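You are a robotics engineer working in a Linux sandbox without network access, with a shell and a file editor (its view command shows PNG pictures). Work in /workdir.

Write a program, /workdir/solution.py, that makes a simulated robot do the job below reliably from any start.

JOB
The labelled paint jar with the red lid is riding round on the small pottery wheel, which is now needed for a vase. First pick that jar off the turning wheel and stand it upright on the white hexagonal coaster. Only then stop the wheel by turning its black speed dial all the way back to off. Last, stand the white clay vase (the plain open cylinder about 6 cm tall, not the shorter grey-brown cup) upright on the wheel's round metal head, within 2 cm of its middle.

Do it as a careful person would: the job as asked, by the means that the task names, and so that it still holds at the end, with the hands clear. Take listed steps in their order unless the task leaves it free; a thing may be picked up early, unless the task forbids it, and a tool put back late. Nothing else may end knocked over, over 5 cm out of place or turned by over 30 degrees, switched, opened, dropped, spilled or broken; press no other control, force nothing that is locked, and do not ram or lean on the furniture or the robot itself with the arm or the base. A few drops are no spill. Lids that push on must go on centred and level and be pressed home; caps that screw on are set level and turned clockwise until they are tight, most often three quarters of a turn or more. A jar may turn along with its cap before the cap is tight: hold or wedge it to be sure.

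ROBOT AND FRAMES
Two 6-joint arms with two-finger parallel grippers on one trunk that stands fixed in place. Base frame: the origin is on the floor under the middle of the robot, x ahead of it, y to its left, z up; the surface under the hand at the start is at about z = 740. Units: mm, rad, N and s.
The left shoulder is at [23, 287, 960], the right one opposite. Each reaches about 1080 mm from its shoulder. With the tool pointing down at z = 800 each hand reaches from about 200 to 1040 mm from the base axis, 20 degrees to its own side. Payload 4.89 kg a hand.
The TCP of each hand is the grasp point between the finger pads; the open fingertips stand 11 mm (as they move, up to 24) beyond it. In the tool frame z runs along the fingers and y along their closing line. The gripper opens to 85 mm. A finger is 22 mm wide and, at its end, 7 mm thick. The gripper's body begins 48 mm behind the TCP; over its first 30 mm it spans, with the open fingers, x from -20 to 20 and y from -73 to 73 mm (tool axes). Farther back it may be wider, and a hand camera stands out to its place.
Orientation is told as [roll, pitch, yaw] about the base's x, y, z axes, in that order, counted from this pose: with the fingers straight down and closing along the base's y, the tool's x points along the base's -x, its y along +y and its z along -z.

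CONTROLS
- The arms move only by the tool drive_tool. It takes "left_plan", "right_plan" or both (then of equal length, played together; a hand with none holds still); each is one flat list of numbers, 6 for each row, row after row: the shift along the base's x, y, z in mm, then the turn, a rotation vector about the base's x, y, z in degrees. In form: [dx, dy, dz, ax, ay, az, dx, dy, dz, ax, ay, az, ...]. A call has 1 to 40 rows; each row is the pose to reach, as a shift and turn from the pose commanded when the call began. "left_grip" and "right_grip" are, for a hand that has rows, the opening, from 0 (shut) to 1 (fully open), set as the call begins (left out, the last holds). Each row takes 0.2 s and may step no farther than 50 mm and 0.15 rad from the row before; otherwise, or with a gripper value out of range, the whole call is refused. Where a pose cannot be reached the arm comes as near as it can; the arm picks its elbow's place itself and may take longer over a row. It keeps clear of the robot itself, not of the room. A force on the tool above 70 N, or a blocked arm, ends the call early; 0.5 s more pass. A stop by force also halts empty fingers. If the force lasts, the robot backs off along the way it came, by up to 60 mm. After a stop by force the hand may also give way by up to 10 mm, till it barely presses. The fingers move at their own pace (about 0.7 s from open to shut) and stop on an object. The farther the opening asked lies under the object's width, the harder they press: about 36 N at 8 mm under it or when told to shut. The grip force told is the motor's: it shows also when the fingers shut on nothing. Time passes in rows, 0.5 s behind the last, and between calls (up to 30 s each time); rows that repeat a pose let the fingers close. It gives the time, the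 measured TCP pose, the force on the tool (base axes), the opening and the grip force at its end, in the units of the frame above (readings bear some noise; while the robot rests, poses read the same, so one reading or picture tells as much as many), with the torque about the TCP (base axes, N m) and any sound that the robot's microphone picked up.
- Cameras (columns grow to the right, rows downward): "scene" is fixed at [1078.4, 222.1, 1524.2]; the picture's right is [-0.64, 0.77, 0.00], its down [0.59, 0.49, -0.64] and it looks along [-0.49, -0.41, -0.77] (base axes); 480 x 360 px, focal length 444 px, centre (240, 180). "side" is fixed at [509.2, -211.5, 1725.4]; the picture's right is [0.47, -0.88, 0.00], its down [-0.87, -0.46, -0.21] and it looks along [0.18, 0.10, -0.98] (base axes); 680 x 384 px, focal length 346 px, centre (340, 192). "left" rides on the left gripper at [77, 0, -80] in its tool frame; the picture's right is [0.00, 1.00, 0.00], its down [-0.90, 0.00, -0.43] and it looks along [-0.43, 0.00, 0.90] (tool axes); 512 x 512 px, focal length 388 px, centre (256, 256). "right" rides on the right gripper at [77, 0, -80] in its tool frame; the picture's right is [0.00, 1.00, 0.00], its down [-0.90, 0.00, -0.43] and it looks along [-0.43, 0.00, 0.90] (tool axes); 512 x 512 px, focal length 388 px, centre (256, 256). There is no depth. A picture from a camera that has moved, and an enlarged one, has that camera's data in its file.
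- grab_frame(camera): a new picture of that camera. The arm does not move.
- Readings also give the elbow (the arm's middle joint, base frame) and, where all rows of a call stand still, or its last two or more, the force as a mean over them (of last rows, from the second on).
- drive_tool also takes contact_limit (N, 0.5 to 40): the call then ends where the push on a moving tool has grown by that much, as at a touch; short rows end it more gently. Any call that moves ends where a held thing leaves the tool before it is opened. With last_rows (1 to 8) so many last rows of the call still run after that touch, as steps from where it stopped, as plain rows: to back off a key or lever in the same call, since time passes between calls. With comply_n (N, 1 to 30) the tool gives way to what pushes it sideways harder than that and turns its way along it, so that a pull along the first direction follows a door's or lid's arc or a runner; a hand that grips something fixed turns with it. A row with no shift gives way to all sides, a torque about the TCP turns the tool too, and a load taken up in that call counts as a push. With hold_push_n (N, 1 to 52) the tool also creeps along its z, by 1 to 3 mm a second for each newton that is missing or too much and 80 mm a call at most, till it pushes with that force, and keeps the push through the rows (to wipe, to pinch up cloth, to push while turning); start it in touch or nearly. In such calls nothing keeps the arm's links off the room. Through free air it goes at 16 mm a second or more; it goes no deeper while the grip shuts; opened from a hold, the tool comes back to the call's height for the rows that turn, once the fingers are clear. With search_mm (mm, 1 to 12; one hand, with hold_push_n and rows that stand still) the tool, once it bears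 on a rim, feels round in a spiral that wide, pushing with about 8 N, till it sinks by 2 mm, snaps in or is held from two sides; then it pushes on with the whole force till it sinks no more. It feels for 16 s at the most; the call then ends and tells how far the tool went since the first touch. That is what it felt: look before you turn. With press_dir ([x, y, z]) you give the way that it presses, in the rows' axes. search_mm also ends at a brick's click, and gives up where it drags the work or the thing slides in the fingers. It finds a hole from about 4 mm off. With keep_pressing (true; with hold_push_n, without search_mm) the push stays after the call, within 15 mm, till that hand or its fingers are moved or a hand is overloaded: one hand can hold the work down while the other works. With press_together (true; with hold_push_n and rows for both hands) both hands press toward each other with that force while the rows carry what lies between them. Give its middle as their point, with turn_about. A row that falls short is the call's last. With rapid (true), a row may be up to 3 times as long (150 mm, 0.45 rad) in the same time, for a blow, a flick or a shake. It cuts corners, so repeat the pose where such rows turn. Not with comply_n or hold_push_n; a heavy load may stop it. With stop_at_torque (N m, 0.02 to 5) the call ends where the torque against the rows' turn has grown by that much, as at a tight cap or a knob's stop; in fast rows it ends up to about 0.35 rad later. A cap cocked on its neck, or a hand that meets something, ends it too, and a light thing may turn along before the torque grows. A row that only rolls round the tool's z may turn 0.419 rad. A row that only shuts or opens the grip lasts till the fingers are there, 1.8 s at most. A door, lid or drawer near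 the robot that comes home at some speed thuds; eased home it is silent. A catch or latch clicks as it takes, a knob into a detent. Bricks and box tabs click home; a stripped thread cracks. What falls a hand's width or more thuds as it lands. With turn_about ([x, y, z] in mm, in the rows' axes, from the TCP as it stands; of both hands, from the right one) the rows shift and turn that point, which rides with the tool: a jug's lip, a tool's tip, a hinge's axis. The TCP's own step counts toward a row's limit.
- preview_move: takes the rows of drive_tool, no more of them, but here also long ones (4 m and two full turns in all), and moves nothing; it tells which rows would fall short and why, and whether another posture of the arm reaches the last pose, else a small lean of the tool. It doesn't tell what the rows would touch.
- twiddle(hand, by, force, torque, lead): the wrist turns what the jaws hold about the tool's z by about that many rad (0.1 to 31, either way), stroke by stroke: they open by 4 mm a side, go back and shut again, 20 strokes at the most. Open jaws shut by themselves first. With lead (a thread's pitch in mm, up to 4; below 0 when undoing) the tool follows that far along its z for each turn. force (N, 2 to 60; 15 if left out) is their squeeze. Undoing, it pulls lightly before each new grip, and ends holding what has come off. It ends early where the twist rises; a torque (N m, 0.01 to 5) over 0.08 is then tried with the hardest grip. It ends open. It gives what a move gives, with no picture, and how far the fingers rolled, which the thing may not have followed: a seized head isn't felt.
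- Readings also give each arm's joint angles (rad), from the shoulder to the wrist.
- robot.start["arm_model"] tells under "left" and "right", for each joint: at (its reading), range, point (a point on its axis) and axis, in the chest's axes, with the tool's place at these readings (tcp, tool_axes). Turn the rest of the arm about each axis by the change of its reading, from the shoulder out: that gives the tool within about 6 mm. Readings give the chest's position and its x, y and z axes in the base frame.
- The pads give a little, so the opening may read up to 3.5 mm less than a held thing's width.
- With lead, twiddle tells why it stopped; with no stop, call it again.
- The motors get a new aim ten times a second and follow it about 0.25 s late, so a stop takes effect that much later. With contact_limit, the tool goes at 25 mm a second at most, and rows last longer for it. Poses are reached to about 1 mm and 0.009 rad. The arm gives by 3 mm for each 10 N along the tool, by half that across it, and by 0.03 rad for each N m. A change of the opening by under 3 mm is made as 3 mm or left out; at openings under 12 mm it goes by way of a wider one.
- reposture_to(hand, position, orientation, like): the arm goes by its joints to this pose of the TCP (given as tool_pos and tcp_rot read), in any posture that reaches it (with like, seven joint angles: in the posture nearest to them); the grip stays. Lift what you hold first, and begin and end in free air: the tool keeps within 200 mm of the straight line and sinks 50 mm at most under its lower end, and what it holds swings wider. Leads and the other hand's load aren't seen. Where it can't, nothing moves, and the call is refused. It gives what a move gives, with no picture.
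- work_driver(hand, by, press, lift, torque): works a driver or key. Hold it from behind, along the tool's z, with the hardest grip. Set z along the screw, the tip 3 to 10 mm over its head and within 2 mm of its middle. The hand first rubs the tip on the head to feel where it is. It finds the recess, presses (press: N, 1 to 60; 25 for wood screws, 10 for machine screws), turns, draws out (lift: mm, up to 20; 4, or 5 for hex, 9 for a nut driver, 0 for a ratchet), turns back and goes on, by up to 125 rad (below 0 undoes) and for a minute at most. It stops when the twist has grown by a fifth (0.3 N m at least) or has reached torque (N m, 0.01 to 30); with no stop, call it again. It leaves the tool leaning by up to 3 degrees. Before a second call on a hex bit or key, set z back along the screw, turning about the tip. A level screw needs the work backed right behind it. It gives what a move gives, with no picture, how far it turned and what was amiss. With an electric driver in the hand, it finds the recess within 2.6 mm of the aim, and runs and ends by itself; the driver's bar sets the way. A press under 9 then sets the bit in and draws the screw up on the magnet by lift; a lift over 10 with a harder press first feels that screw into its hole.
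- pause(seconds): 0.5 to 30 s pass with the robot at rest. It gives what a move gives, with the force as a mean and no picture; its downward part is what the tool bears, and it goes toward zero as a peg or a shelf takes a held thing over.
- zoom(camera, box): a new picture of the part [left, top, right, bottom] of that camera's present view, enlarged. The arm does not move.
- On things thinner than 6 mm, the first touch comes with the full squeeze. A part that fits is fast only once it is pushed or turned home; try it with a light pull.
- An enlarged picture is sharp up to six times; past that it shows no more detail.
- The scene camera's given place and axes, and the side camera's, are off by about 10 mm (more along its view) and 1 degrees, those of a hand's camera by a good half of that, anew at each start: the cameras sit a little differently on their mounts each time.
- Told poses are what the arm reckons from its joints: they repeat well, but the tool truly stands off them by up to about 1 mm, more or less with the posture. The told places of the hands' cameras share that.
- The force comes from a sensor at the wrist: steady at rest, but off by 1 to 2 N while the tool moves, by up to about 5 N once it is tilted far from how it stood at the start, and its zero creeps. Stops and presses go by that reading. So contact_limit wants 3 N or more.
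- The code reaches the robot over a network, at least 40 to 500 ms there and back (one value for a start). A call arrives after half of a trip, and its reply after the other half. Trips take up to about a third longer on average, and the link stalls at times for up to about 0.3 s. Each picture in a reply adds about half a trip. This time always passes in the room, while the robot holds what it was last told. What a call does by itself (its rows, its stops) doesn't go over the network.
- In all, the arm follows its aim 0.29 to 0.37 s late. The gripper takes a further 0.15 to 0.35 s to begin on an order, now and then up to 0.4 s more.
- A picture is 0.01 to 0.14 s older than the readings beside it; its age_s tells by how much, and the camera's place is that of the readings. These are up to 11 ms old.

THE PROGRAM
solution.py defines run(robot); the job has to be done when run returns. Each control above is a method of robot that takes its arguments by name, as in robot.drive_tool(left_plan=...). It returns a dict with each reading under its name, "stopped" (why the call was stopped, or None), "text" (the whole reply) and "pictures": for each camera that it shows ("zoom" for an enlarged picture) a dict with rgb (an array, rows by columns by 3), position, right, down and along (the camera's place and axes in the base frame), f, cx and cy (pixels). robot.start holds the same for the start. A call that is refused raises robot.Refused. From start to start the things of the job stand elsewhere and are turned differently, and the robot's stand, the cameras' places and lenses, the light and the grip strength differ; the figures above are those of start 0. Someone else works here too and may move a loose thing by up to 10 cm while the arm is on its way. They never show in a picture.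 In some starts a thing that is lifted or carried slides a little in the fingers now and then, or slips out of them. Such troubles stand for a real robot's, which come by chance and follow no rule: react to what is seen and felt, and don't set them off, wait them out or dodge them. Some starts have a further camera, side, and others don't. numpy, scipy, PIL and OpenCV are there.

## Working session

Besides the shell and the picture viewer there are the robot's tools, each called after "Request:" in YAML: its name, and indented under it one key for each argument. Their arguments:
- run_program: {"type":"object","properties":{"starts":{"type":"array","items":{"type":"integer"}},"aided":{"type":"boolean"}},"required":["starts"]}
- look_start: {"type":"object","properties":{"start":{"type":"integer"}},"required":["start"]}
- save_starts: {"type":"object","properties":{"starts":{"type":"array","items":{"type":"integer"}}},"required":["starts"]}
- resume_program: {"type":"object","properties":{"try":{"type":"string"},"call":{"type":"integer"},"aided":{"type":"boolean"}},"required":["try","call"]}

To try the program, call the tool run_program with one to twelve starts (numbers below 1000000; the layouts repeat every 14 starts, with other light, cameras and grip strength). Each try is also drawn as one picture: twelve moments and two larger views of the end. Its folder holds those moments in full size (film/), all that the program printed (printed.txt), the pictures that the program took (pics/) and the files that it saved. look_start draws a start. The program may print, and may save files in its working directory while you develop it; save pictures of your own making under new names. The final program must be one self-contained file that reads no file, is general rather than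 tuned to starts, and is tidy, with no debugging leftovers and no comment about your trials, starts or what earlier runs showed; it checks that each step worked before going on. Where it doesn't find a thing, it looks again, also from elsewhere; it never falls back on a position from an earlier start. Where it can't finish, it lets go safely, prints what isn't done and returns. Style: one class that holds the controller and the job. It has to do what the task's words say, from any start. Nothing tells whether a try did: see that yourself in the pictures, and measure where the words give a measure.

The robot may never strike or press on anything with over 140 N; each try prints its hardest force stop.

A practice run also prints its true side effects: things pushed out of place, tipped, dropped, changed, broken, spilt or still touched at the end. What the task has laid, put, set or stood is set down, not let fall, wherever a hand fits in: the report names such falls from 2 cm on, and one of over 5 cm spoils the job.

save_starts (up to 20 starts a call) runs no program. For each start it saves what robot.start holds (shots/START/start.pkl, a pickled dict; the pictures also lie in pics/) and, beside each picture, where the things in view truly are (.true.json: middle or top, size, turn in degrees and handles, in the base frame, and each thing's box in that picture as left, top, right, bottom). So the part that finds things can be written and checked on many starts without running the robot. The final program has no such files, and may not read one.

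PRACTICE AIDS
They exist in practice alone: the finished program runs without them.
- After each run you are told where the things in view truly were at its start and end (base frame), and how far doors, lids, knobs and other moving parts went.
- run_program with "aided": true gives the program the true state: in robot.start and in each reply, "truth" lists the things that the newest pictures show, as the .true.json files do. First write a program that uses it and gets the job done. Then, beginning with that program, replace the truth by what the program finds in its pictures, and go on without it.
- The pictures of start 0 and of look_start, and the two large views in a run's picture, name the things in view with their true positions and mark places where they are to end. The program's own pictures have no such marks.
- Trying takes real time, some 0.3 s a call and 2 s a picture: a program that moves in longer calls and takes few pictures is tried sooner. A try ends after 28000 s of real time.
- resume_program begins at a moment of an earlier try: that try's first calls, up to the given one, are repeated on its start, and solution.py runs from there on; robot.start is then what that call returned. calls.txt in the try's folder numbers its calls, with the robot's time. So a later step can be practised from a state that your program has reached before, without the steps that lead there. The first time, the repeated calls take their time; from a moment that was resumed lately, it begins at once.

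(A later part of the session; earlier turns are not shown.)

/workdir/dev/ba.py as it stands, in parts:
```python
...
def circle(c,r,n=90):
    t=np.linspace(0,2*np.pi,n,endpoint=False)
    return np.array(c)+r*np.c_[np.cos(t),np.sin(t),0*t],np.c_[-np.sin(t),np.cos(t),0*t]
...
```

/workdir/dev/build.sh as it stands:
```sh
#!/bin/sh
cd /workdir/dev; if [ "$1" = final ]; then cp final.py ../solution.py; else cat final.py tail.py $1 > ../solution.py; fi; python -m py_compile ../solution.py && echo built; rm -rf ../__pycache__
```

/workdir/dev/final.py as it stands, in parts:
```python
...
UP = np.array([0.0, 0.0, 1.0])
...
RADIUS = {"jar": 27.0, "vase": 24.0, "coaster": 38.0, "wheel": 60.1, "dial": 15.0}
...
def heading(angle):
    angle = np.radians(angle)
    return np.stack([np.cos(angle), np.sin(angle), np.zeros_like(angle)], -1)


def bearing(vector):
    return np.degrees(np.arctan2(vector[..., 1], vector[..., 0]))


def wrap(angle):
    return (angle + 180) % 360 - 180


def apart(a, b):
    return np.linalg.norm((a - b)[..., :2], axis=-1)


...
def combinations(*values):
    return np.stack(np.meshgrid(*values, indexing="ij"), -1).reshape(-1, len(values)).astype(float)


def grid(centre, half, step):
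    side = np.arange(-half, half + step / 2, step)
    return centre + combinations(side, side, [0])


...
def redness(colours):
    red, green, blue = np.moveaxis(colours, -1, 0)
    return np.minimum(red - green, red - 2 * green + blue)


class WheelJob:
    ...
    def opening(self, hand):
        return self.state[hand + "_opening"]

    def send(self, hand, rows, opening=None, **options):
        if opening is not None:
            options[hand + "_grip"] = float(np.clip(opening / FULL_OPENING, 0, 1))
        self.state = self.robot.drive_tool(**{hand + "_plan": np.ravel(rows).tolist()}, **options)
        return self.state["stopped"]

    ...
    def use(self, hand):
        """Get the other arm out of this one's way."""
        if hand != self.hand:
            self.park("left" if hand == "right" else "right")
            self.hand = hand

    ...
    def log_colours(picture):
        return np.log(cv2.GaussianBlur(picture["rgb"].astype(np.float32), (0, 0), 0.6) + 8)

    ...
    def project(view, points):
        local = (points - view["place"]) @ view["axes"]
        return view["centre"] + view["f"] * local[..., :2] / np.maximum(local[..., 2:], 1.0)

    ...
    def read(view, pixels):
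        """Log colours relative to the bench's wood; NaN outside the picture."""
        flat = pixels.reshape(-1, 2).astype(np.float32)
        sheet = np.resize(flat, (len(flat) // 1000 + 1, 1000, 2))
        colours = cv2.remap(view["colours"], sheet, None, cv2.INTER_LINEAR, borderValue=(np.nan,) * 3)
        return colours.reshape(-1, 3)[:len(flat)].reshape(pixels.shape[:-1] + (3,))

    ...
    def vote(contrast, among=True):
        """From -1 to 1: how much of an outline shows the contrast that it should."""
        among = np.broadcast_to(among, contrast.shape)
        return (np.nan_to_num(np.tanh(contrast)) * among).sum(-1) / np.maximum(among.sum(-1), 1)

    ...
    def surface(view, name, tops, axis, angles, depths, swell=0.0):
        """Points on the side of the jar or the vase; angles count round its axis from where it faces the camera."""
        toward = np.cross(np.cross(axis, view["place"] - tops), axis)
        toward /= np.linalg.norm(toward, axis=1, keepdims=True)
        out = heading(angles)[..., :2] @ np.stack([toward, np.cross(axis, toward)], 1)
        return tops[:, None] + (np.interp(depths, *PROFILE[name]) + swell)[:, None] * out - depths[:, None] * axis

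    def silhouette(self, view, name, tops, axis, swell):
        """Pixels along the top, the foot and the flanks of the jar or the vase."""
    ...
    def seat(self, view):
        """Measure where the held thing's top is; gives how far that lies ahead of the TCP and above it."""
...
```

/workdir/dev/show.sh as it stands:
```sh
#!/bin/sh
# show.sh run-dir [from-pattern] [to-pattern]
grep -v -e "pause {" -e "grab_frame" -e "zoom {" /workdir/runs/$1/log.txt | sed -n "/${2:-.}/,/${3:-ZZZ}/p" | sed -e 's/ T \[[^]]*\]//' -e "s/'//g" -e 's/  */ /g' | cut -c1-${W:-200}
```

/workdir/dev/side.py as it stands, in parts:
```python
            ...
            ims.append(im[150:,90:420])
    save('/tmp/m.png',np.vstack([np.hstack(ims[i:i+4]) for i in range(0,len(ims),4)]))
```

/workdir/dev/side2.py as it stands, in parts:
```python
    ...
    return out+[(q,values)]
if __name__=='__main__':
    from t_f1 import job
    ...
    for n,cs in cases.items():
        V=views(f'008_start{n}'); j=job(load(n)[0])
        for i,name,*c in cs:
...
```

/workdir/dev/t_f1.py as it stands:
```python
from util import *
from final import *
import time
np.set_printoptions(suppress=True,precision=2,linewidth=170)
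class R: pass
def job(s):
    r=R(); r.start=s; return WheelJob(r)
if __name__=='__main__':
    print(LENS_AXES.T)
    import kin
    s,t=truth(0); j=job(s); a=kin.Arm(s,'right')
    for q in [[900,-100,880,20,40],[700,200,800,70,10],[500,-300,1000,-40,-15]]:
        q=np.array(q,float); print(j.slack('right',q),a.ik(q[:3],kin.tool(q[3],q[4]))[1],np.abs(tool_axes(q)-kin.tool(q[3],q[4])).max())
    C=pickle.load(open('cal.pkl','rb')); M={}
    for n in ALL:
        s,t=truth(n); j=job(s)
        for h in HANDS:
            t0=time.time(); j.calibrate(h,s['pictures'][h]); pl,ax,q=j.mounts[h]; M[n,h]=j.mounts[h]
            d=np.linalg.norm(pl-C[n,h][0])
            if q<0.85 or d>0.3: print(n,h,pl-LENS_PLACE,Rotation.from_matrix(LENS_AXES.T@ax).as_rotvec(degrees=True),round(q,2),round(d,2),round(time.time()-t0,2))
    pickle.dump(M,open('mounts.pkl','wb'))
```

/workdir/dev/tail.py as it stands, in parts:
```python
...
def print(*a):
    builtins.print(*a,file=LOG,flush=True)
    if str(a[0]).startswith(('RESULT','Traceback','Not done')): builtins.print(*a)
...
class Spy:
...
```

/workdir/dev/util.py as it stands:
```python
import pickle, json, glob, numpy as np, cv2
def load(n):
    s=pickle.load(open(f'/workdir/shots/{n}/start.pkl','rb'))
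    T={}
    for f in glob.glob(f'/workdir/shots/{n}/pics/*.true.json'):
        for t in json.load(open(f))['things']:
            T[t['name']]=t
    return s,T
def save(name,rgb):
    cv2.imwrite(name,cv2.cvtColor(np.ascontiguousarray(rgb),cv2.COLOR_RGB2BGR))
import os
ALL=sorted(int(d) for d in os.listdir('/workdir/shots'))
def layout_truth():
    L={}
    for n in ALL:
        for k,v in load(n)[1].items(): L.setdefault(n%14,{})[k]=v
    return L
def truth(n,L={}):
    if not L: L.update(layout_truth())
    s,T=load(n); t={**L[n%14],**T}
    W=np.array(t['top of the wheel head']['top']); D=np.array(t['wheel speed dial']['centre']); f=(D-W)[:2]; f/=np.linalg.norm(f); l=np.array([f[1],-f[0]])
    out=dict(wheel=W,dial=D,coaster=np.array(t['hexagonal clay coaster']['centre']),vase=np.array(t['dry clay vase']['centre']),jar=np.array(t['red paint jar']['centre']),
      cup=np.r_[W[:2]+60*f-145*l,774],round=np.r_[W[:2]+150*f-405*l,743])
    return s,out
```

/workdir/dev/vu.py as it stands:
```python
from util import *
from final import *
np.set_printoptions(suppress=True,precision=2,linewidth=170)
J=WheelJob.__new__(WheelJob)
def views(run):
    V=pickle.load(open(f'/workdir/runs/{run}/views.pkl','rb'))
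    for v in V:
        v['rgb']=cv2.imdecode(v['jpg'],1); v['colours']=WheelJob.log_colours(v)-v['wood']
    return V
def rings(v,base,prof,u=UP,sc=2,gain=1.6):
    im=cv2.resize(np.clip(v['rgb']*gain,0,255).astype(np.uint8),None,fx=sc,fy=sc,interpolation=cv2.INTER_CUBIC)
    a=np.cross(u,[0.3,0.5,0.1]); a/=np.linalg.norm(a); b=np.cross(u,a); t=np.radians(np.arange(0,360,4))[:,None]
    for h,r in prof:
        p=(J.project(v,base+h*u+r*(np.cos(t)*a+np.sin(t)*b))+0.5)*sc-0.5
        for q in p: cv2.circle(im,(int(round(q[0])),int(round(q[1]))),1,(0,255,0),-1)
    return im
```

```bash
cd /workdir; W=200 dev/show.sh 009_start4 "^ *#26 " "^pick jar left" | grep -v -e let_go | cut -c1-200; W=170 dev/show.sh 009_start7 "^pick vase right" | grep -v -e let_go | head -14;  W=170 dev/show.sh 009_start10 "^pick vase right" | grep -v -e let_go | head -14; W=170 dev/show.sh 009_start9 "^turn_dial" "^transfer vase" | grep -v -e search; sed -n 42,47p runs/009_start8/calls.txt | cut -c1-600
```

```text
 #26 t=59.3 r rows=4 {right_grip: 0.84} -> [975.2 -85.1 878.2 12.2 30.3] F [ 0.5 -0.3 0.4] open 72.5 0.0 
 TRUTH orbit 8.9
 #27 t=61.4 r rows=3 {right_grip: 0.0} -> [975.2 -85.2 878.4 12.3 30.3] F [-0.2 -0.4 0.3] open 53.5 43.0 
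 TRUTH orbit 10.2
 #28 t=63.2 r rows=5 {} -> [975.3 -85. 908.3 12.2 30.2] F [-0.3 -0.4 -0.9] open 53.5 43.0 
 TRUTH red paint jar [986. -83. 902.] tilt 0 now None
 = pick True
set_down jar [761.3 220.9 810.4] coaster
 #29 t=65.8 r rows=17 {} -> [851.2 92.4 920.2 24.7 30.4] F [-0.1 -1. 0.1] open 0.0 18.1 stopped in row 9 (right hand): the held thing left the tool 
 TRUTH red paint jar [865. 54. 771.] tilt 2 now None
 #30 t=67.6 r rows=2 {right_grip: 0.12} -> [851.3 92.3 919.9 24.9 30.3] F [ 0.4 -1.3 0. ] open 10.1 0.1 
 #31 t=69.6 r rows=2 {right_grip: 1.0} -> [851.3 92.3 919.9 24.9 30.3] F [ 0.4 -1.5 -0.2] open 85.3 0.1 
 #32 t=72.2 r rows=9 {} -> [815.3 75.3 989.7 24.8 30.4] F [ 0.2 -0.1 -0.1] open 85.3 0.0 
inspect jar
 #33 t=74.5 r rows=7 {right_grip: 1.0} -> [819.7 77.9 960. 24.9 12.1] F [ 0.2 -0.8 0.2] open 85.3 0.1 
 search jar z 803 [(0.99, [864.7, 53.5]), (0.33, [832.0, 52.7])] err [-1.3 0.5]
 search coaster z 747 [(0.99, [760.5, 221.2]), (0.35, [789.7, 256.0])] err [-0.5 0.2]
pick jar left [864.7 53.5 776.4 -50.8 30. ]
pick vase right [960.8 -75.7 883. 12.9 22.5]
park left
 #88 t=199.8 l rows=24 {left_grip: 1.0} -> [ 419.3 479.9 1090.8 0.1 0.1] F [ 0.5 -0.1 -0.3] open 85.2 0.1 
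 #89 t=205.2 r rows=23 {right_grip: 1.0} -> [921.5 -84.1 952.9 12.8 22.5] F [-0.3 -0.8 -1.1] open 85.2 0.0 
 search vase z 905 [(1.0, [959.7, -77.7]), (0.57, [941.9, 46.8])] err [-2.3 -0.7]
 #92 t=211.7 r rows=21 {contact_limit: 8} -> [959.8 -77.9 883. 12.8 22.5] F [-0.2 -1.3 -0.1] open 85.2 0.1 
 #93 t=213.9 r rows=3 {right_grip: 0.0} -> [959.8 -77.8 883.3 13.2 22.5] F [-0.2 -0.6 -0.8] open 46.5 22.0 
 #94 t=216.6 r rows=5 {} -> [959.9 -77.7 912.9 13.2 22.5] F [-0.3 -0.4 -1.7] open 45.6 22.6 
 = pick True
set_down vase [975.1 -84.6 905. ] wheel
 #95 t=218.6 r rows=6 {} -> [974.3 -85.4 952.7 11.9 22.5] F [ 0. -0.3 -1.5] open 45.6 22.3 
 TRUTH dry clay vase [975. -85. 914.] tilt 1 now None
 seat [ 2. -9.9] err [ 1.3 -2.7]
 #98 t=222.9 r rows=10 {contact_limit: 6} -> [973.9 -84.8 927.4 12.5 22.5] F [ 0.1 -0.5 -1.5] open 45.3 22.2 
pick vase right [781.7 64.1 781. 5. 25. ]
park left
 #55 t=126.8 l rows=23 {left_grip: 1.0} -> [ 419.3 479.9 1089.6 -0.1 0.2] F [-0.1 0. -0.7] open 85.1 0.2 
 #56 t=132.5 r rows=25 {right_grip: 1.0} -> [742.5 60.6 851.3 5.1 24.8] F [ 0.6 -0.3 1.1] open 85.1 0.2 
 search vase z 803 [(1.0, [782.9, 63.2]), (0.46, [892.3, 135.9])] err [-1.1 0.2]
 #59 t=138.9 r rows=22 {contact_limit: 8} -> [782.4 63.3 780.7 5.1 25.2] F [ 0.3 -1.1 1. ] open 85.1 0.2 
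 #60 t=141.1 r rows=3 {right_grip: 0.0} -> [782.4 63.4 781. 5.1 25.2] F [ 0.1 -0.8 1.5] open 46.5 30.9 
 #61 t=142.8 r rows=5 {} -> [782.3 63.1 810.7 5.1 25.2] F [ 0.2 -0.5 -0.7] open 46.5 31.4 
 TRUTH dry clay vase [784. 64. 801.] tilt 0 now None
 = pick True
set_down vase [976.6 -85.4 905. ] wheel
 #62 t=146.4 r rows=14 {} -> [977.1 -85.9 953.4 12.2 25.3] F [ 0.6 0.1 -0.6] open 46.0 31.6 
 TRUTH dry clay vase [978. -86. 935.] tilt 2 now None
 seat [ 2.4 10. ] err [ 1.5 -3.1]
turn_dial 60.713458171887
 #62 t=136.1 l rows=13 {left_grip: 0.28} -> [899. 64.1 859.1 -45.5 52.2] F [ 3.1 -2.2 -0.2] open 24.1 0.1 
 #63 t=139.8 l rows=15 {contact_limit: 6} -> [919.7 42.3 819.3 -45.9 52.6] F [ 3.5 -1.5 -0.5] open 24.1 0.1 
 #64 t=141.5 l rows=3 {left_grip: 0.0} -> [919.8 42.5 818.4 -45.9 52.6] F [ 4. -1.2 -0.3] open 7.9 39.8 
 #65 t=144.4 l rows=21 {stop_at_torque: 0.3} -> [913. 30.2 818.4 -12. 52.5] F [3.2 1.6 0. ] open 7.9 39.8 stopped in row 10 (left hand): the torque grew by the amount ask
 TRUTH wheel speed dial [937. 25. 794.] tilt None now 27.3
 #66 t=145.8 l rows=2 {left_grip: 0.18} -> [913. 30.2 818.4 -12. 52.5] F [3.5 0.3 0.3] open 14.9 0.0 
 #67 t=147.9 l rows=7 {} -> [878.8 37.3 853.7 -12.1 52.5] F [ 2.4 0. -0.3] open 14.9 0.1 
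read_dial
 #68 t=151.4 l rows=14 {left_grip: 1.0} -> [908.1 53.2 979.4 -45. 12.9] F [ 0.7 -1.4 0.9] open 84.8 0.1 
 pointer to turn 27.1 clarity 1.41
 = read_dial 27.081804644935744
turn_dial 27.081804644935744
 #72 t=156.3 l rows=14 {left_grip: 0.28} -> [882.7 36. 859.3 -11.7 52.6] F [2.3 0.6 0.7] open 23.8 0.1 
 #73 t=159.9 l rows=15 {contact_limit: 6} -> [912.5 30.3 818.8 -11.7 52.6] F [ 2.1 0.3 -0.1] open 23.8 0.0 
 #74 t=161.8 l rows=3 {left_grip: 0.0} -> [912.4 30.2 818.8 -11.6 52.6] F [ 2.1 -0.2 -0.2] open 7.9 39.7 
 #75 t=165.1 l rows=13 {stop_at_torque: 0.3} -> [912.9 17.8 819. 17.5 52.5] F [1.4 6.4 1.4] open 7.9 40.2 heard: click
 TRUTH wheel speed dial [937. 25. 794.] tilt None now -0.0
 #76 t=166.6 l rows=2 {left_grip: 0.18} -> [912.5 16.6 819.1 17.9 52.5] F [1.3 2.7 0.6] open 14.9 0.1 
 #77 t=168.6 l rows=7 {} -> [879.4 6.1 854. 17.9 52.5] F [1.7 2.5 0. ] open 14.9 0.0 
read_dial
 #78 t=172.7 l rows=17 {left_grip: 1.0} -> [906.9 52.6 979.9 -44.8 12.8] F [ 1.4 -1.1 0.8] open 85.1 0.1 
 pointer to turn -0.3 clarity 1.39
 = read_dial -0.2989783055881219
transfer vase wheel 8
42 93.5 s drive_tool
43 96.1 s drive_tool
44 98.0 s drive_tool
45 100.2 s drive_tool
46 101.9 s drive_tool
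47 103.9 s drive_tool
```

```bash
cd /workdir; grep -a "#29 " runs/009_start4/log.txt | cut -c150-; cat > dev/exp20.py <<'E'

def run(robot):
    r=Spy(robot); j=WheelJob.__new__(WheelJob); j.robot=r; j.state=robot.start
    for i in range(6):
        j.send('right',[[0,0,4*k,0,0,0] for k in range(1,6)])
        print('RESULT',j.state['time_s'],j.state['right_tool_pos'],j.opening('right'),j.state['right_grip_force'],j.state['stopped'],r.truth.get('red paint jar',{}).get('centre'))
        if j.opening('right')<40: break
    else:
        j.move=None
        j.send('right',[[0,0,-4*k,0,0,0] for k in range(1,36)])
E
dev/build.sh exp20.py
```

```text
e held thing left the tool 
built
```

Request:
resume_program:
  try: "009_start8"
  call: 44
  aided: true

```text
start 8: the program ran to its end; ended at 108 s after 5 calls; force stops 0; side effects: red paint was dropped, not set down; picture: runs/010_start8/film.png
truly, at the start (base frame, mm): red paint jar middle [992.0, -85.0, 872.0], turned 3.0 degrees; hexagonal clay coaster middle [681.0, 84.0, 743.0], turned -57.0 degrees; wheel speed dial middle [902.0, -11.0, 794.0], turned to 60.0 degrees (shut 0.0, open 120.0); dry clay vase middle [847.0, 362.0, 771.0], turned -58.0 degrees; top of the wheel head top [976.0, -85.0, 842.0], turned 13.0 degrees; round clay coaster middle [583.0, -266.0, 743.0], turned -135.0 degrees; lump of soft clay middle [498.0, -379.0, 766.0]; canvas board middle [513.0, -400.0, 746.0], turned -135.0 degrees; clay roller middle [555.0, -442.0, 765.0], turned -135.0 degrees; unpainted clay star middle [723.0, -264.0, 752.0], turned -135.0 degrees; ware board middle [742.0, -170.0, 744.0], turned -135.0 degrees; damp clay bowl middle [772.0, -206.0, 762.0], turned -135.0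 degrees; damp clay tile middle [762.0, -90.0, 752.0], turned -135.0 degrees; water bowl middle [714.0, -453.0, 768.0], turned -135.0 degrees; damp clay cup middle [831.0, -145.0, 774.0], turned -135.0 degrees; wooden modelling spatula middle [635.0, -518.0, 742.0], turned -45.0 degrees
truly, at the end (base frame, mm): red paint jar middle [642.0, 113.0, 774.0], turned 89.0 degrees; hexagonal clay coaster middle [681.0, 84.0, 743.0], turned -57.0 degrees; wheel speed dial middle [902.0, -11.0, 794.0], turned to 60.0 degrees (shut 0.0, open 120.0); dry clay vase middle [847.0, 362.0, 771.0], turned -58.0 degrees; top of the wheel head top [976.0, -85.0, 842.0], turned -164.0 degrees; red paint jar lid middle [636.0, 115.0, 800.0], turned 89.0 degrees; damp clay tile middle [762.0, -90.0, 752.0], turned -135.0 degrees; ware board middle [742.0, -170.0, 744.0], turned -135.0 degrees; damp clay cup middle [831.0, -145.0, 774.0], turned -135.0 degrees; damp clay bowl middle [772.0, -206.0, 762.0], turned -135.0 degrees; kitchen scale tare button middle [968.0, 142.0, 759.0], slid to -0.0 (shut 0.0, open 2.0); mini pottery wheel middle [955.0, -64.0, 787.0], turned -135.0 degrees; wheel head middle [976.0, -85.0, 838.0], turned to 41371.1 degrees (shut 0.0, open 180.0); unpainted clay star middle [723.0, -264.0, 752.0], turned -135.0 degrees; round clay coaster middle [583.0, -266.0, 743.0], turned -135.0 degrees; kitchen scale middle [1068.0, 120.0, 749.0], turned -135.0 degrees
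truly, parts that move: wheel speed dial turns from 0 (shut) to 120 (open) degrees: 60 at the start, 60 to 60 on the way, 60 at the end; kitchen scale tare button slides from 0 (shut) to 2 (open) mm: -0 at the start, -0 to -0 on the way, -0 at the end; wheel head turns from 0 (shut) to 180 (open) degrees: 10159.1 at the start, 10159.1 to 41371.1 on the way, 41371.1 at the end; water sprayer trigger turns from 0 (shut) to 20 (open) degrees: -0 at the start, -0 to -0 on the way, -0 at the end; top drawer slides from 0 (shut) to 304 (open) mm: 0 at the start, 0 to 0 on the way, 0 at the end
RESULT 99.8 [671.3, 78.5, 833.2] 52.8 29.9 None [672.0, 78.0, 827.0]
RESULT 101.7 [671.2, 78.2, 852.7] 52.8 30.0 None [672.0, 78.0, 847.0]
RESULT 103.5 [671.4, 78.4, 872.6] 52.8 29.5 None [672.0, 78.0, 866.0]
RESULT 105.6 [671.0, 78.0, 892.6] 42.0 0.9 stopped in row 5 (right hand): the held thing left the tool; the commanded pose is now the measured one [642.0, 113.0, 774.0]
RESULT 107.4 [671.0, 78.0, 912.3] 0.0 19.3 None [642.0, 113.0, 774.0]
```

```bash
cd /workdir; cat > dev/exp21.py <<'E'

def run(robot):
    robot.pause(seconds=0.5)
E
dev/build.sh exp21.py
```

```text
built
```

Request:
resume_program:
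  try: "009_start8"
  call: 66

```text
start 8: the program ran to its end; ended at 147 s after 1 calls; force stops 0; side effects: red paint was dropped, not set down; picture: runs/011_start8/film.png
truly, at the start (base frame, mm): red paint jar middle [992.0, -85.0, 872.0], turned 3.0 degrees; hexagonal clay coaster middle [681.0, 84.0, 743.0], turned -57.0 degrees; wheel speed dial middle [902.0, -11.0, 794.0], turned to 60.0 degrees (shut 0.0, open 120.0); dry clay vase middle [847.0, 362.0, 771.0], turned -58.0 degrees; top of the wheel head top [976.0, -85.0, 842.0], turned 13.0 degrees; round clay coaster middle [583.0, -266.0, 743.0], turned -135.0 degrees; lump of soft clay middle [498.0, -379.0, 766.0]; canvas board middle [513.0, -400.0, 746.0], turned -135.0 degrees; clay roller middle [555.0, -442.0, 765.0], turned -135.0 degrees; unpainted clay star middle [723.0, -264.0, 752.0], turned -135.0 degrees; ware board middle [742.0, -170.0, 744.0], turned -135.0 degrees; damp clay bowl middle [772.0, -206.0, 762.0], turned -135.0 degrees; damp clay tile middle [762.0, -90.0, 752.0], turned -135.0 degrees; water bowl middle [714.0, -453.0, 768.0], turned -135.0 degrees; damp clay cup middle [831.0, -145.0, 774.0], turned -135.0 degrees; wooden modelling spatula middle [635.0, -518.0, 742.0], turned -45.0 degrees
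truly, at the end (base frame, mm): red paint jar middle [675.0, 81.0, 777.0], turned 79.0 degrees; hexagonal clay coaster middle [681.0, 84.0, 743.0], turned -57.0 degrees; wheel speed dial middle [902.0, -11.0, 794.0], turned to 60.0 degrees (shut 0.0, open 120.0); dry clay vase middle [847.0, 362.0, 771.0], turned -58.0 degrees; top of the wheel head top [976.0, -85.0, 842.0], turned 164.0 degrees; red paint jar lid middle [675.0, 80.0, 804.0], turned 79.0 degrees; damp clay tile middle [762.0, -90.0, 752.0], turned -135.0 degrees; damp clay cup middle [831.0, -145.0, 774.0], turned -135.0 degrees; ware board middle [742.0, -170.0, 744.0], turned -135.0 degrees; kitchen scale tare button middle [968.0, 142.0, 759.0], slid to -0.0 (shut 0.0, open 2.0); wheel head middle [976.0, -85.0, 838.0], turned to 55738.7 degrees (shut 0.0, open 180.0); mini pottery wheel middle [955.0, -64.0, 787.0], turned -135.0 degrees; damp clay bowl middle [772.0, -206.0, 762.0], turned -135.0 degrees; unpainted clay star middle [723.0, -264.0, 752.0], turned -135.0 degrees; round clay coaster middle [583.0, -266.0, 743.0], turned -135.0 degrees; kitchen scale middle [1068.0, 120.0, 749.0], turned -135.0 degrees
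truly, parts that move: wheel speed dial turns from 0 (shut) to 120 (open) degrees: 60 at the start, 60 to 60 on the way, 60 at the end; kitchen scale tare button slides from 0 (shut) to 2 (open) mm: -0 at the start, -0 to -0 on the way, -0 at the end; wheel head turns from 0 (shut) to 180 (open) degrees: 37940.3 at the start, 37940.3 to 55738.7 on the way, 55738.7 at the end; top drawer slides from 0 (shut) to 304 (open) mm: 0 at the start, 0 to 0 on the way, 0 at the end
```

```bash
cd /workdir/dev; cat > held.py <<'E'
from vu import *
import glob,sys
def held_cases(pats=('009_*',)):
    out=[]
    for pat in pats:
      for d in sorted(glob.glob('/workdir/runs/'+pat)):
        r=d.split('/')[-1]
        V=pickle.load(open(d+'/views.pkl','rb'))
        for i,v in enumerate(V):
            if v.get('held') and v['pose'] is not None:
                t=v['truth'].get({'jar':'red paint jar','vase':'dry clay vase'}[v['held']])
                if not t: continue
                v['rgb']=cv2.imdecode(v['jpg'],1); v['colours']=WheelJob.log_colours(v)-v['wood']
                v['top']=np.array(t['centre'])+[0,0,33.4 if v['held']=='jar' else 31.5]; v['tag']=f"{r[:3]}/{r.split('start')[1]}/{i}"; v['tilt']=t['tilt']
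                out.append(v)
    return out
if __name__=='__main__':
    ims=[]
    for v in held_cases():
        name=v['held']; J.held=name; J.hand='x'; J.places={}; J.pose=lambda h:v['pose']
        J.seat(v); e=np.array([heading(v['pose'][3]),UP])@(J.places[name]-v['top'])
        if abs(e[0])>3.5:
            im=np.clip(v['rgb']*1.6,0,255).astype(np.uint8)
            for top,c in ((J.places[name],(0,255,0)),(v['top'],(0,128,255))):
                for u in J.silhouette(v,name,top[None],UP,0)[0]: cv2.circle(im,tuple(int(round(x)) for x in u),2,c,-1)
            im=im[130:,96:416].copy(); cv2.putText(im,v['tag']+f' {e[0]:.0f}',(3,14),0,0.5,(255,255,0),1); ims.append(im)
    while len(ims)%5: ims.append(ims[0]*0)
    save('/tmp/m.png',np.vstack([np.hstack(ims[i:i+5]) for i in range(0,len(ims),5)]))
E
python held.py
```

```text
(no output)
```

View /tmp/m.png

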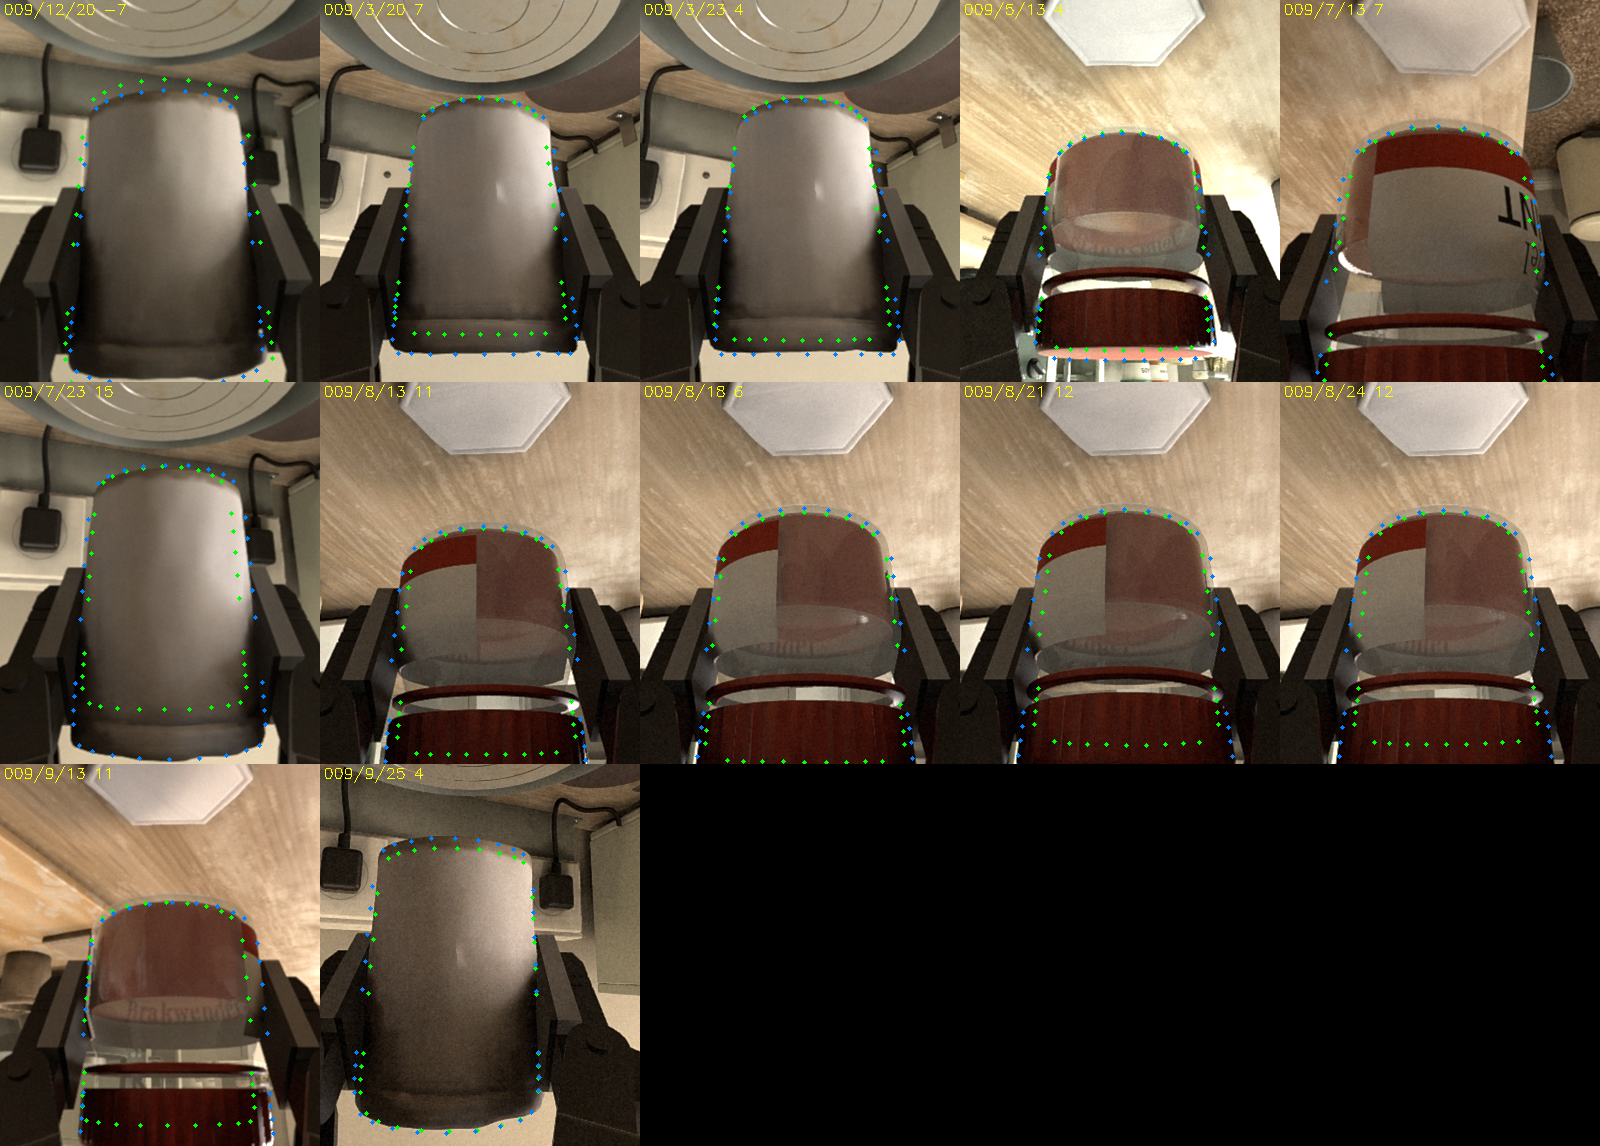

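```bash
cd /workdir/dev; python - <<'E'
from held import *
import matplotlib; matplotlib.use('Agg'); import matplotlib.pyplot as plt
C=[v for v in held_cases() if v['held']=='jar']
d=np.arange(-6,68,0.25); fig,ax=plt.subplots(2,1,figsize=(14,9))
for v in C:
    P=np.mean([J.read(v,J.project(v,J.surface(v,'jar',v['top'][None],UP,0*d+a,d)))[0] for a in (-20,-10,0,10,20)],0)
    ax[0].plot(d,redness(P),lw=.7); ax[1].plot(d,P[:,1],lw=.7)
for a in ax: a.grid(); a.set_xticks(range(-6,68,2))
plt.tight_layout(); plt.savefig('/tmp/m.png',dpi=90); print(len(C))
E
```

```text
Traceback (most recent call last):
  File "<stdin>", line 2, in <module>
ModuleNotFoundError: No module named 'matplotlib'
```

View /tmp/m.png

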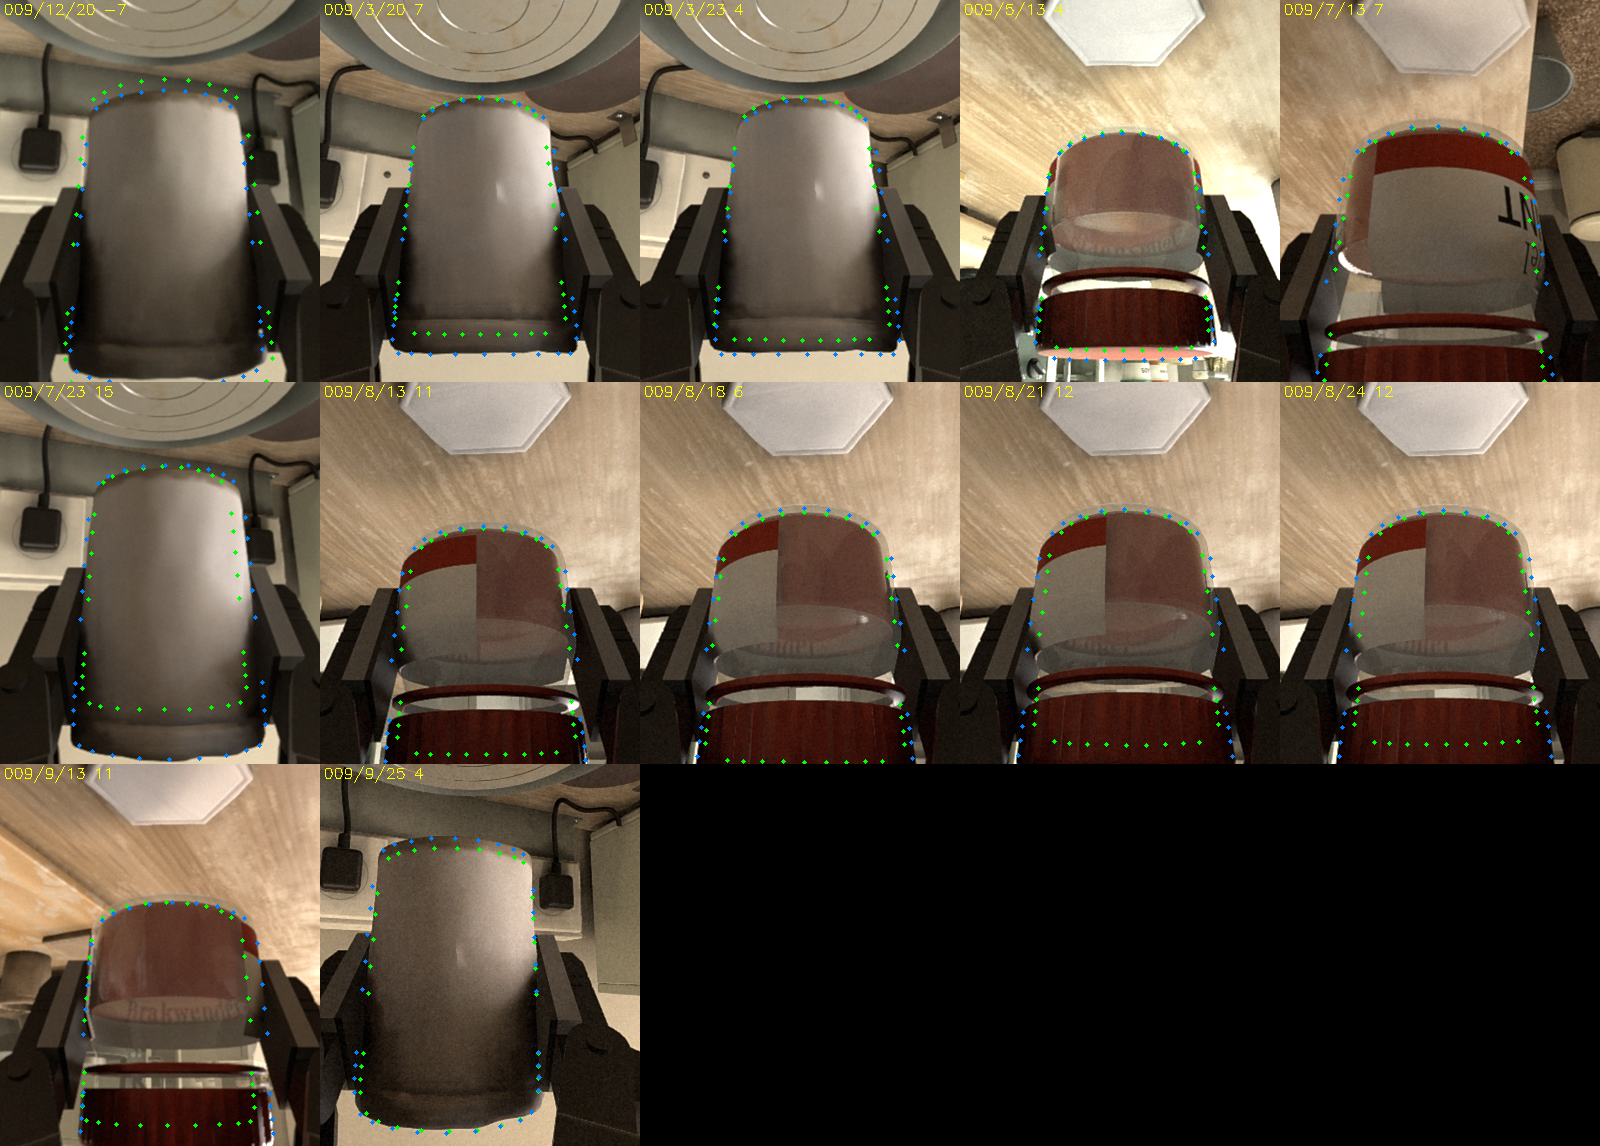

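```bash
cd /workdir/dev; python - <<'E'
from held import *
C=[v for v in held_cases() if v['held']=='jar']
d=np.arange(-6,68,0.25); rows=[]
for v in C:
    P=np.mean([J.read(v,J.project(v,J.surface(v,'jar',v['top'][None],UP,0*d+a,d)))[0] for a in (-20,-10,0,10,20)],0)
    rows.append(redness(P))
im=np.full((420,len(d)*4,3),255,np.uint8)
for x in range(-6,68,2):
    X=int((x+6)*16); cv2.line(im,(X,0),(X,420),(220,220,220),1); cv2.putText(im,str(x),(X-6,415),0,0.35,(0,0,0),1)
for y in (0,0.5,1): cv2.line(im,(0,int(300-y*240)),(2000,int(300-y*240)),(150,150,150),1)
rng=np.random.default_rng(0)
for r in rows:
    ok=np.isfinite(r); cv2.polylines(im,[np.c_[np.arange(len(d))[ok]*4,300-r[ok]*240].astype(np.int32)],False,rng.integers(0,200,3).tolist(),1)
save('/tmp/m.png',im); print(len(C))
E
```

```text
16
```

View /tmp/m.png

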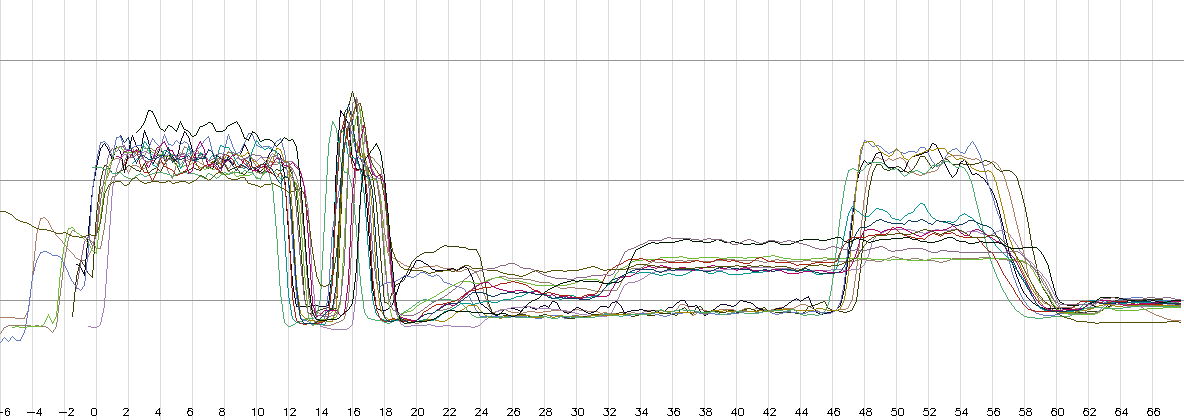

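```bash
cd /workdir/dev; cat > held2.py <<'E'
from held import *
from t_f1 import job
def old():
    out=[]
    cases={0:[(13,491,-202,847),(14,394,-221,1023),(17,517,-197,815),(18,421,-216,993)],1:[(13,473,-51,847)],2:[(13,309,282,848)],13:[(13,756,140,825),(14,560,26,1000),(17,761,171,846)]}
    for n,cs in cases.items():
        V=views(f'008_start{n}'); j=job(load(n)[0])
        for i,*c in cs:
            v=V[i]; lp,la,_=j.mounts[v['camera']]; R=v['axes']@la.T; p=v['place']-R@lp
            out.append(dict(v,pose=np.r_[p,wrap(bearing(R[:,1])-90),0],top=np.array(c)+[0,0,33.4],tag=f'008/{n}/{i}',held='jar'))
    return out
def score(self,view,tops,mode):
    def red(angles,depths,swell=0.0):
        return redness(self.read(view,self.project(view,self.surface(view,'jar',tops,UP,angles,depths,swell))))
    arc=np.linspace(-50,50,7)
    lid,gap,ring,neck,foot,below=(red(arc,np.full(7,d)) for d in (11.6,14,16.3,19.2,56.3,59.8))
    bands=[self.vote((lid-gap)/0.3),self.vote((ring-np.maximum(gap,neck))/0.3),self.vote((foot-below)/0.15)]
    flank=np.degrees(np.arccos(np.minimum(RADIUS['jar']/apart(tops,view['place']),1)))[:,None]*np.repeat([1,-1],4)
    depths=np.tile([6,8,10,12.],2)
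    fl=self.vote((red(flank,depths,-0.8)-red(flank,depths,0.8))/0.2)
    return np.mean(bands+[fl]*mode,0)
if __name__=='__main__':
  C=[v for v in held_cases(sys.argv[1:] or ('009_*',)) if v['held']=='jar']+old(); E=[]
  for v in C:
    pose=v['pose']; axes=np.array([heading(pose[3]),UP])
    tops=pose[:3]+combinations(np.arange(-30,31,1.0),27+np.arange(-42,9,0.5))@axes
    row=[]
    for mode in (0,1):
        s=score(J,v,tops,mode); top=tops[s>s.max()-0.04].mean(0); row+=[s.max(),*(axes@(top-v['top']))]
    E.append(row); print(v['tag'],(axes@(v['top']-pose[:3])).round(1),np.array(row))
  E=np.array(E); print(E.mean(0),E.std(0))
E
python held2.py
```

```text
009/10/13 [-9.9 27.3] [ 0.85  1.91 -0.3   0.8  -0.34  0.33]
009/11/13 [-6.4 27. ] [ 0.94 -1.97  1.    0.94 -1.64  0.75]
009/12/13 [-2.5 27. ] [0.95 0.19 0.64 0.95 0.19 0.64]
009/3/13 [10.  25.6] [ 0.97  1.02 -0.97  0.95  1.4  -0.97]
009/4/15 [ 0.7 26.6] [ 0.89  2.01 -0.77  0.88  2.01 -0.77]
009/5/13 [ 7.8 25.4] [ 0.9   1.57 -1.3   0.92  1.57 -1.3 ]
009/6/13 [ 8.  27.7] [ 0.85  0.85 -0.95  0.88  0.73 -0.84]
009/7/13 [-2.4 26.9] [ 0.94  0.67  0.04  0.89  0.92 -0.15]
009/7/16 [ 1.8 26.3] [0.97 0.61 1.2  0.93 1.33 0.85]
009/8/13 [ 7.8 27. ] [0.95 1.17 0.17 0.94 0.92 0.38]
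009/8/18 [-0.5 26.5] [ 0.92  3.   -0.25  0.92  2.05  0.28]
009/8/21 [ 0.3 26.2] [ 0.92  3.19 -1.2   0.92  2.19 -0.85]
009/8/24 [ 0.7 26.3] [ 0.94  1.18 -0.08  0.94  1.18 -0.08]
009/8/27 [ 9.7 -2.1] [ 0.85  0.91 -0.4   0.85  2.31 -1.23]
009/9/13 [ 8.  28.3] [ 0.88  0.58 -1.    0.87  0.98 -0.88]
009/9/16 [ 1.2 26.6] [ 0.9  -0.6   0.2   0.89 -0.7   0.15]
008/0/13 [-10.8  27.1] [ 0.87 -0.98  1.15  0.87 -0.98  1.15]
008/0/14 [-10.2  26.7] [ 0.78 -0.6   1.47  0.74 -1.1   1.63]
008/0/17 [16.7 -4.4] [ 0.92 -0.71  0.9   0.77  1.79 -0.85]
008/0/18 [16.3 -3.5] [  0.88   0.2   -0.33   0.67  10.2  -11.25]
008/1/13 [ 8.2 27.4] [ 0.91  0.11 -0.23  0.93  0.58 -0.2 ]
008/2/13 [ 6.5 27.8] [ 0.86  0.54 -0.8   0.88  0.54 -0.8 ]
008/13/13 [-7.1  4.5] [ 0.96  0.06 -0.25  0.95  0.39 -0.33]
008/13/14 [-7.8  3.6] [0.95 1.29 0.4  0.94 1.29 0.4 ]
008/13/17 [ 0.5 25.9] [ 0.97 -0.54  0.85  0.97 -0.97  1.17]
[ 0.91  0.63 -0.03  0.89  1.07 -0.51] [0.05 1.17 0.8  0.07 2.16 2.33]
```

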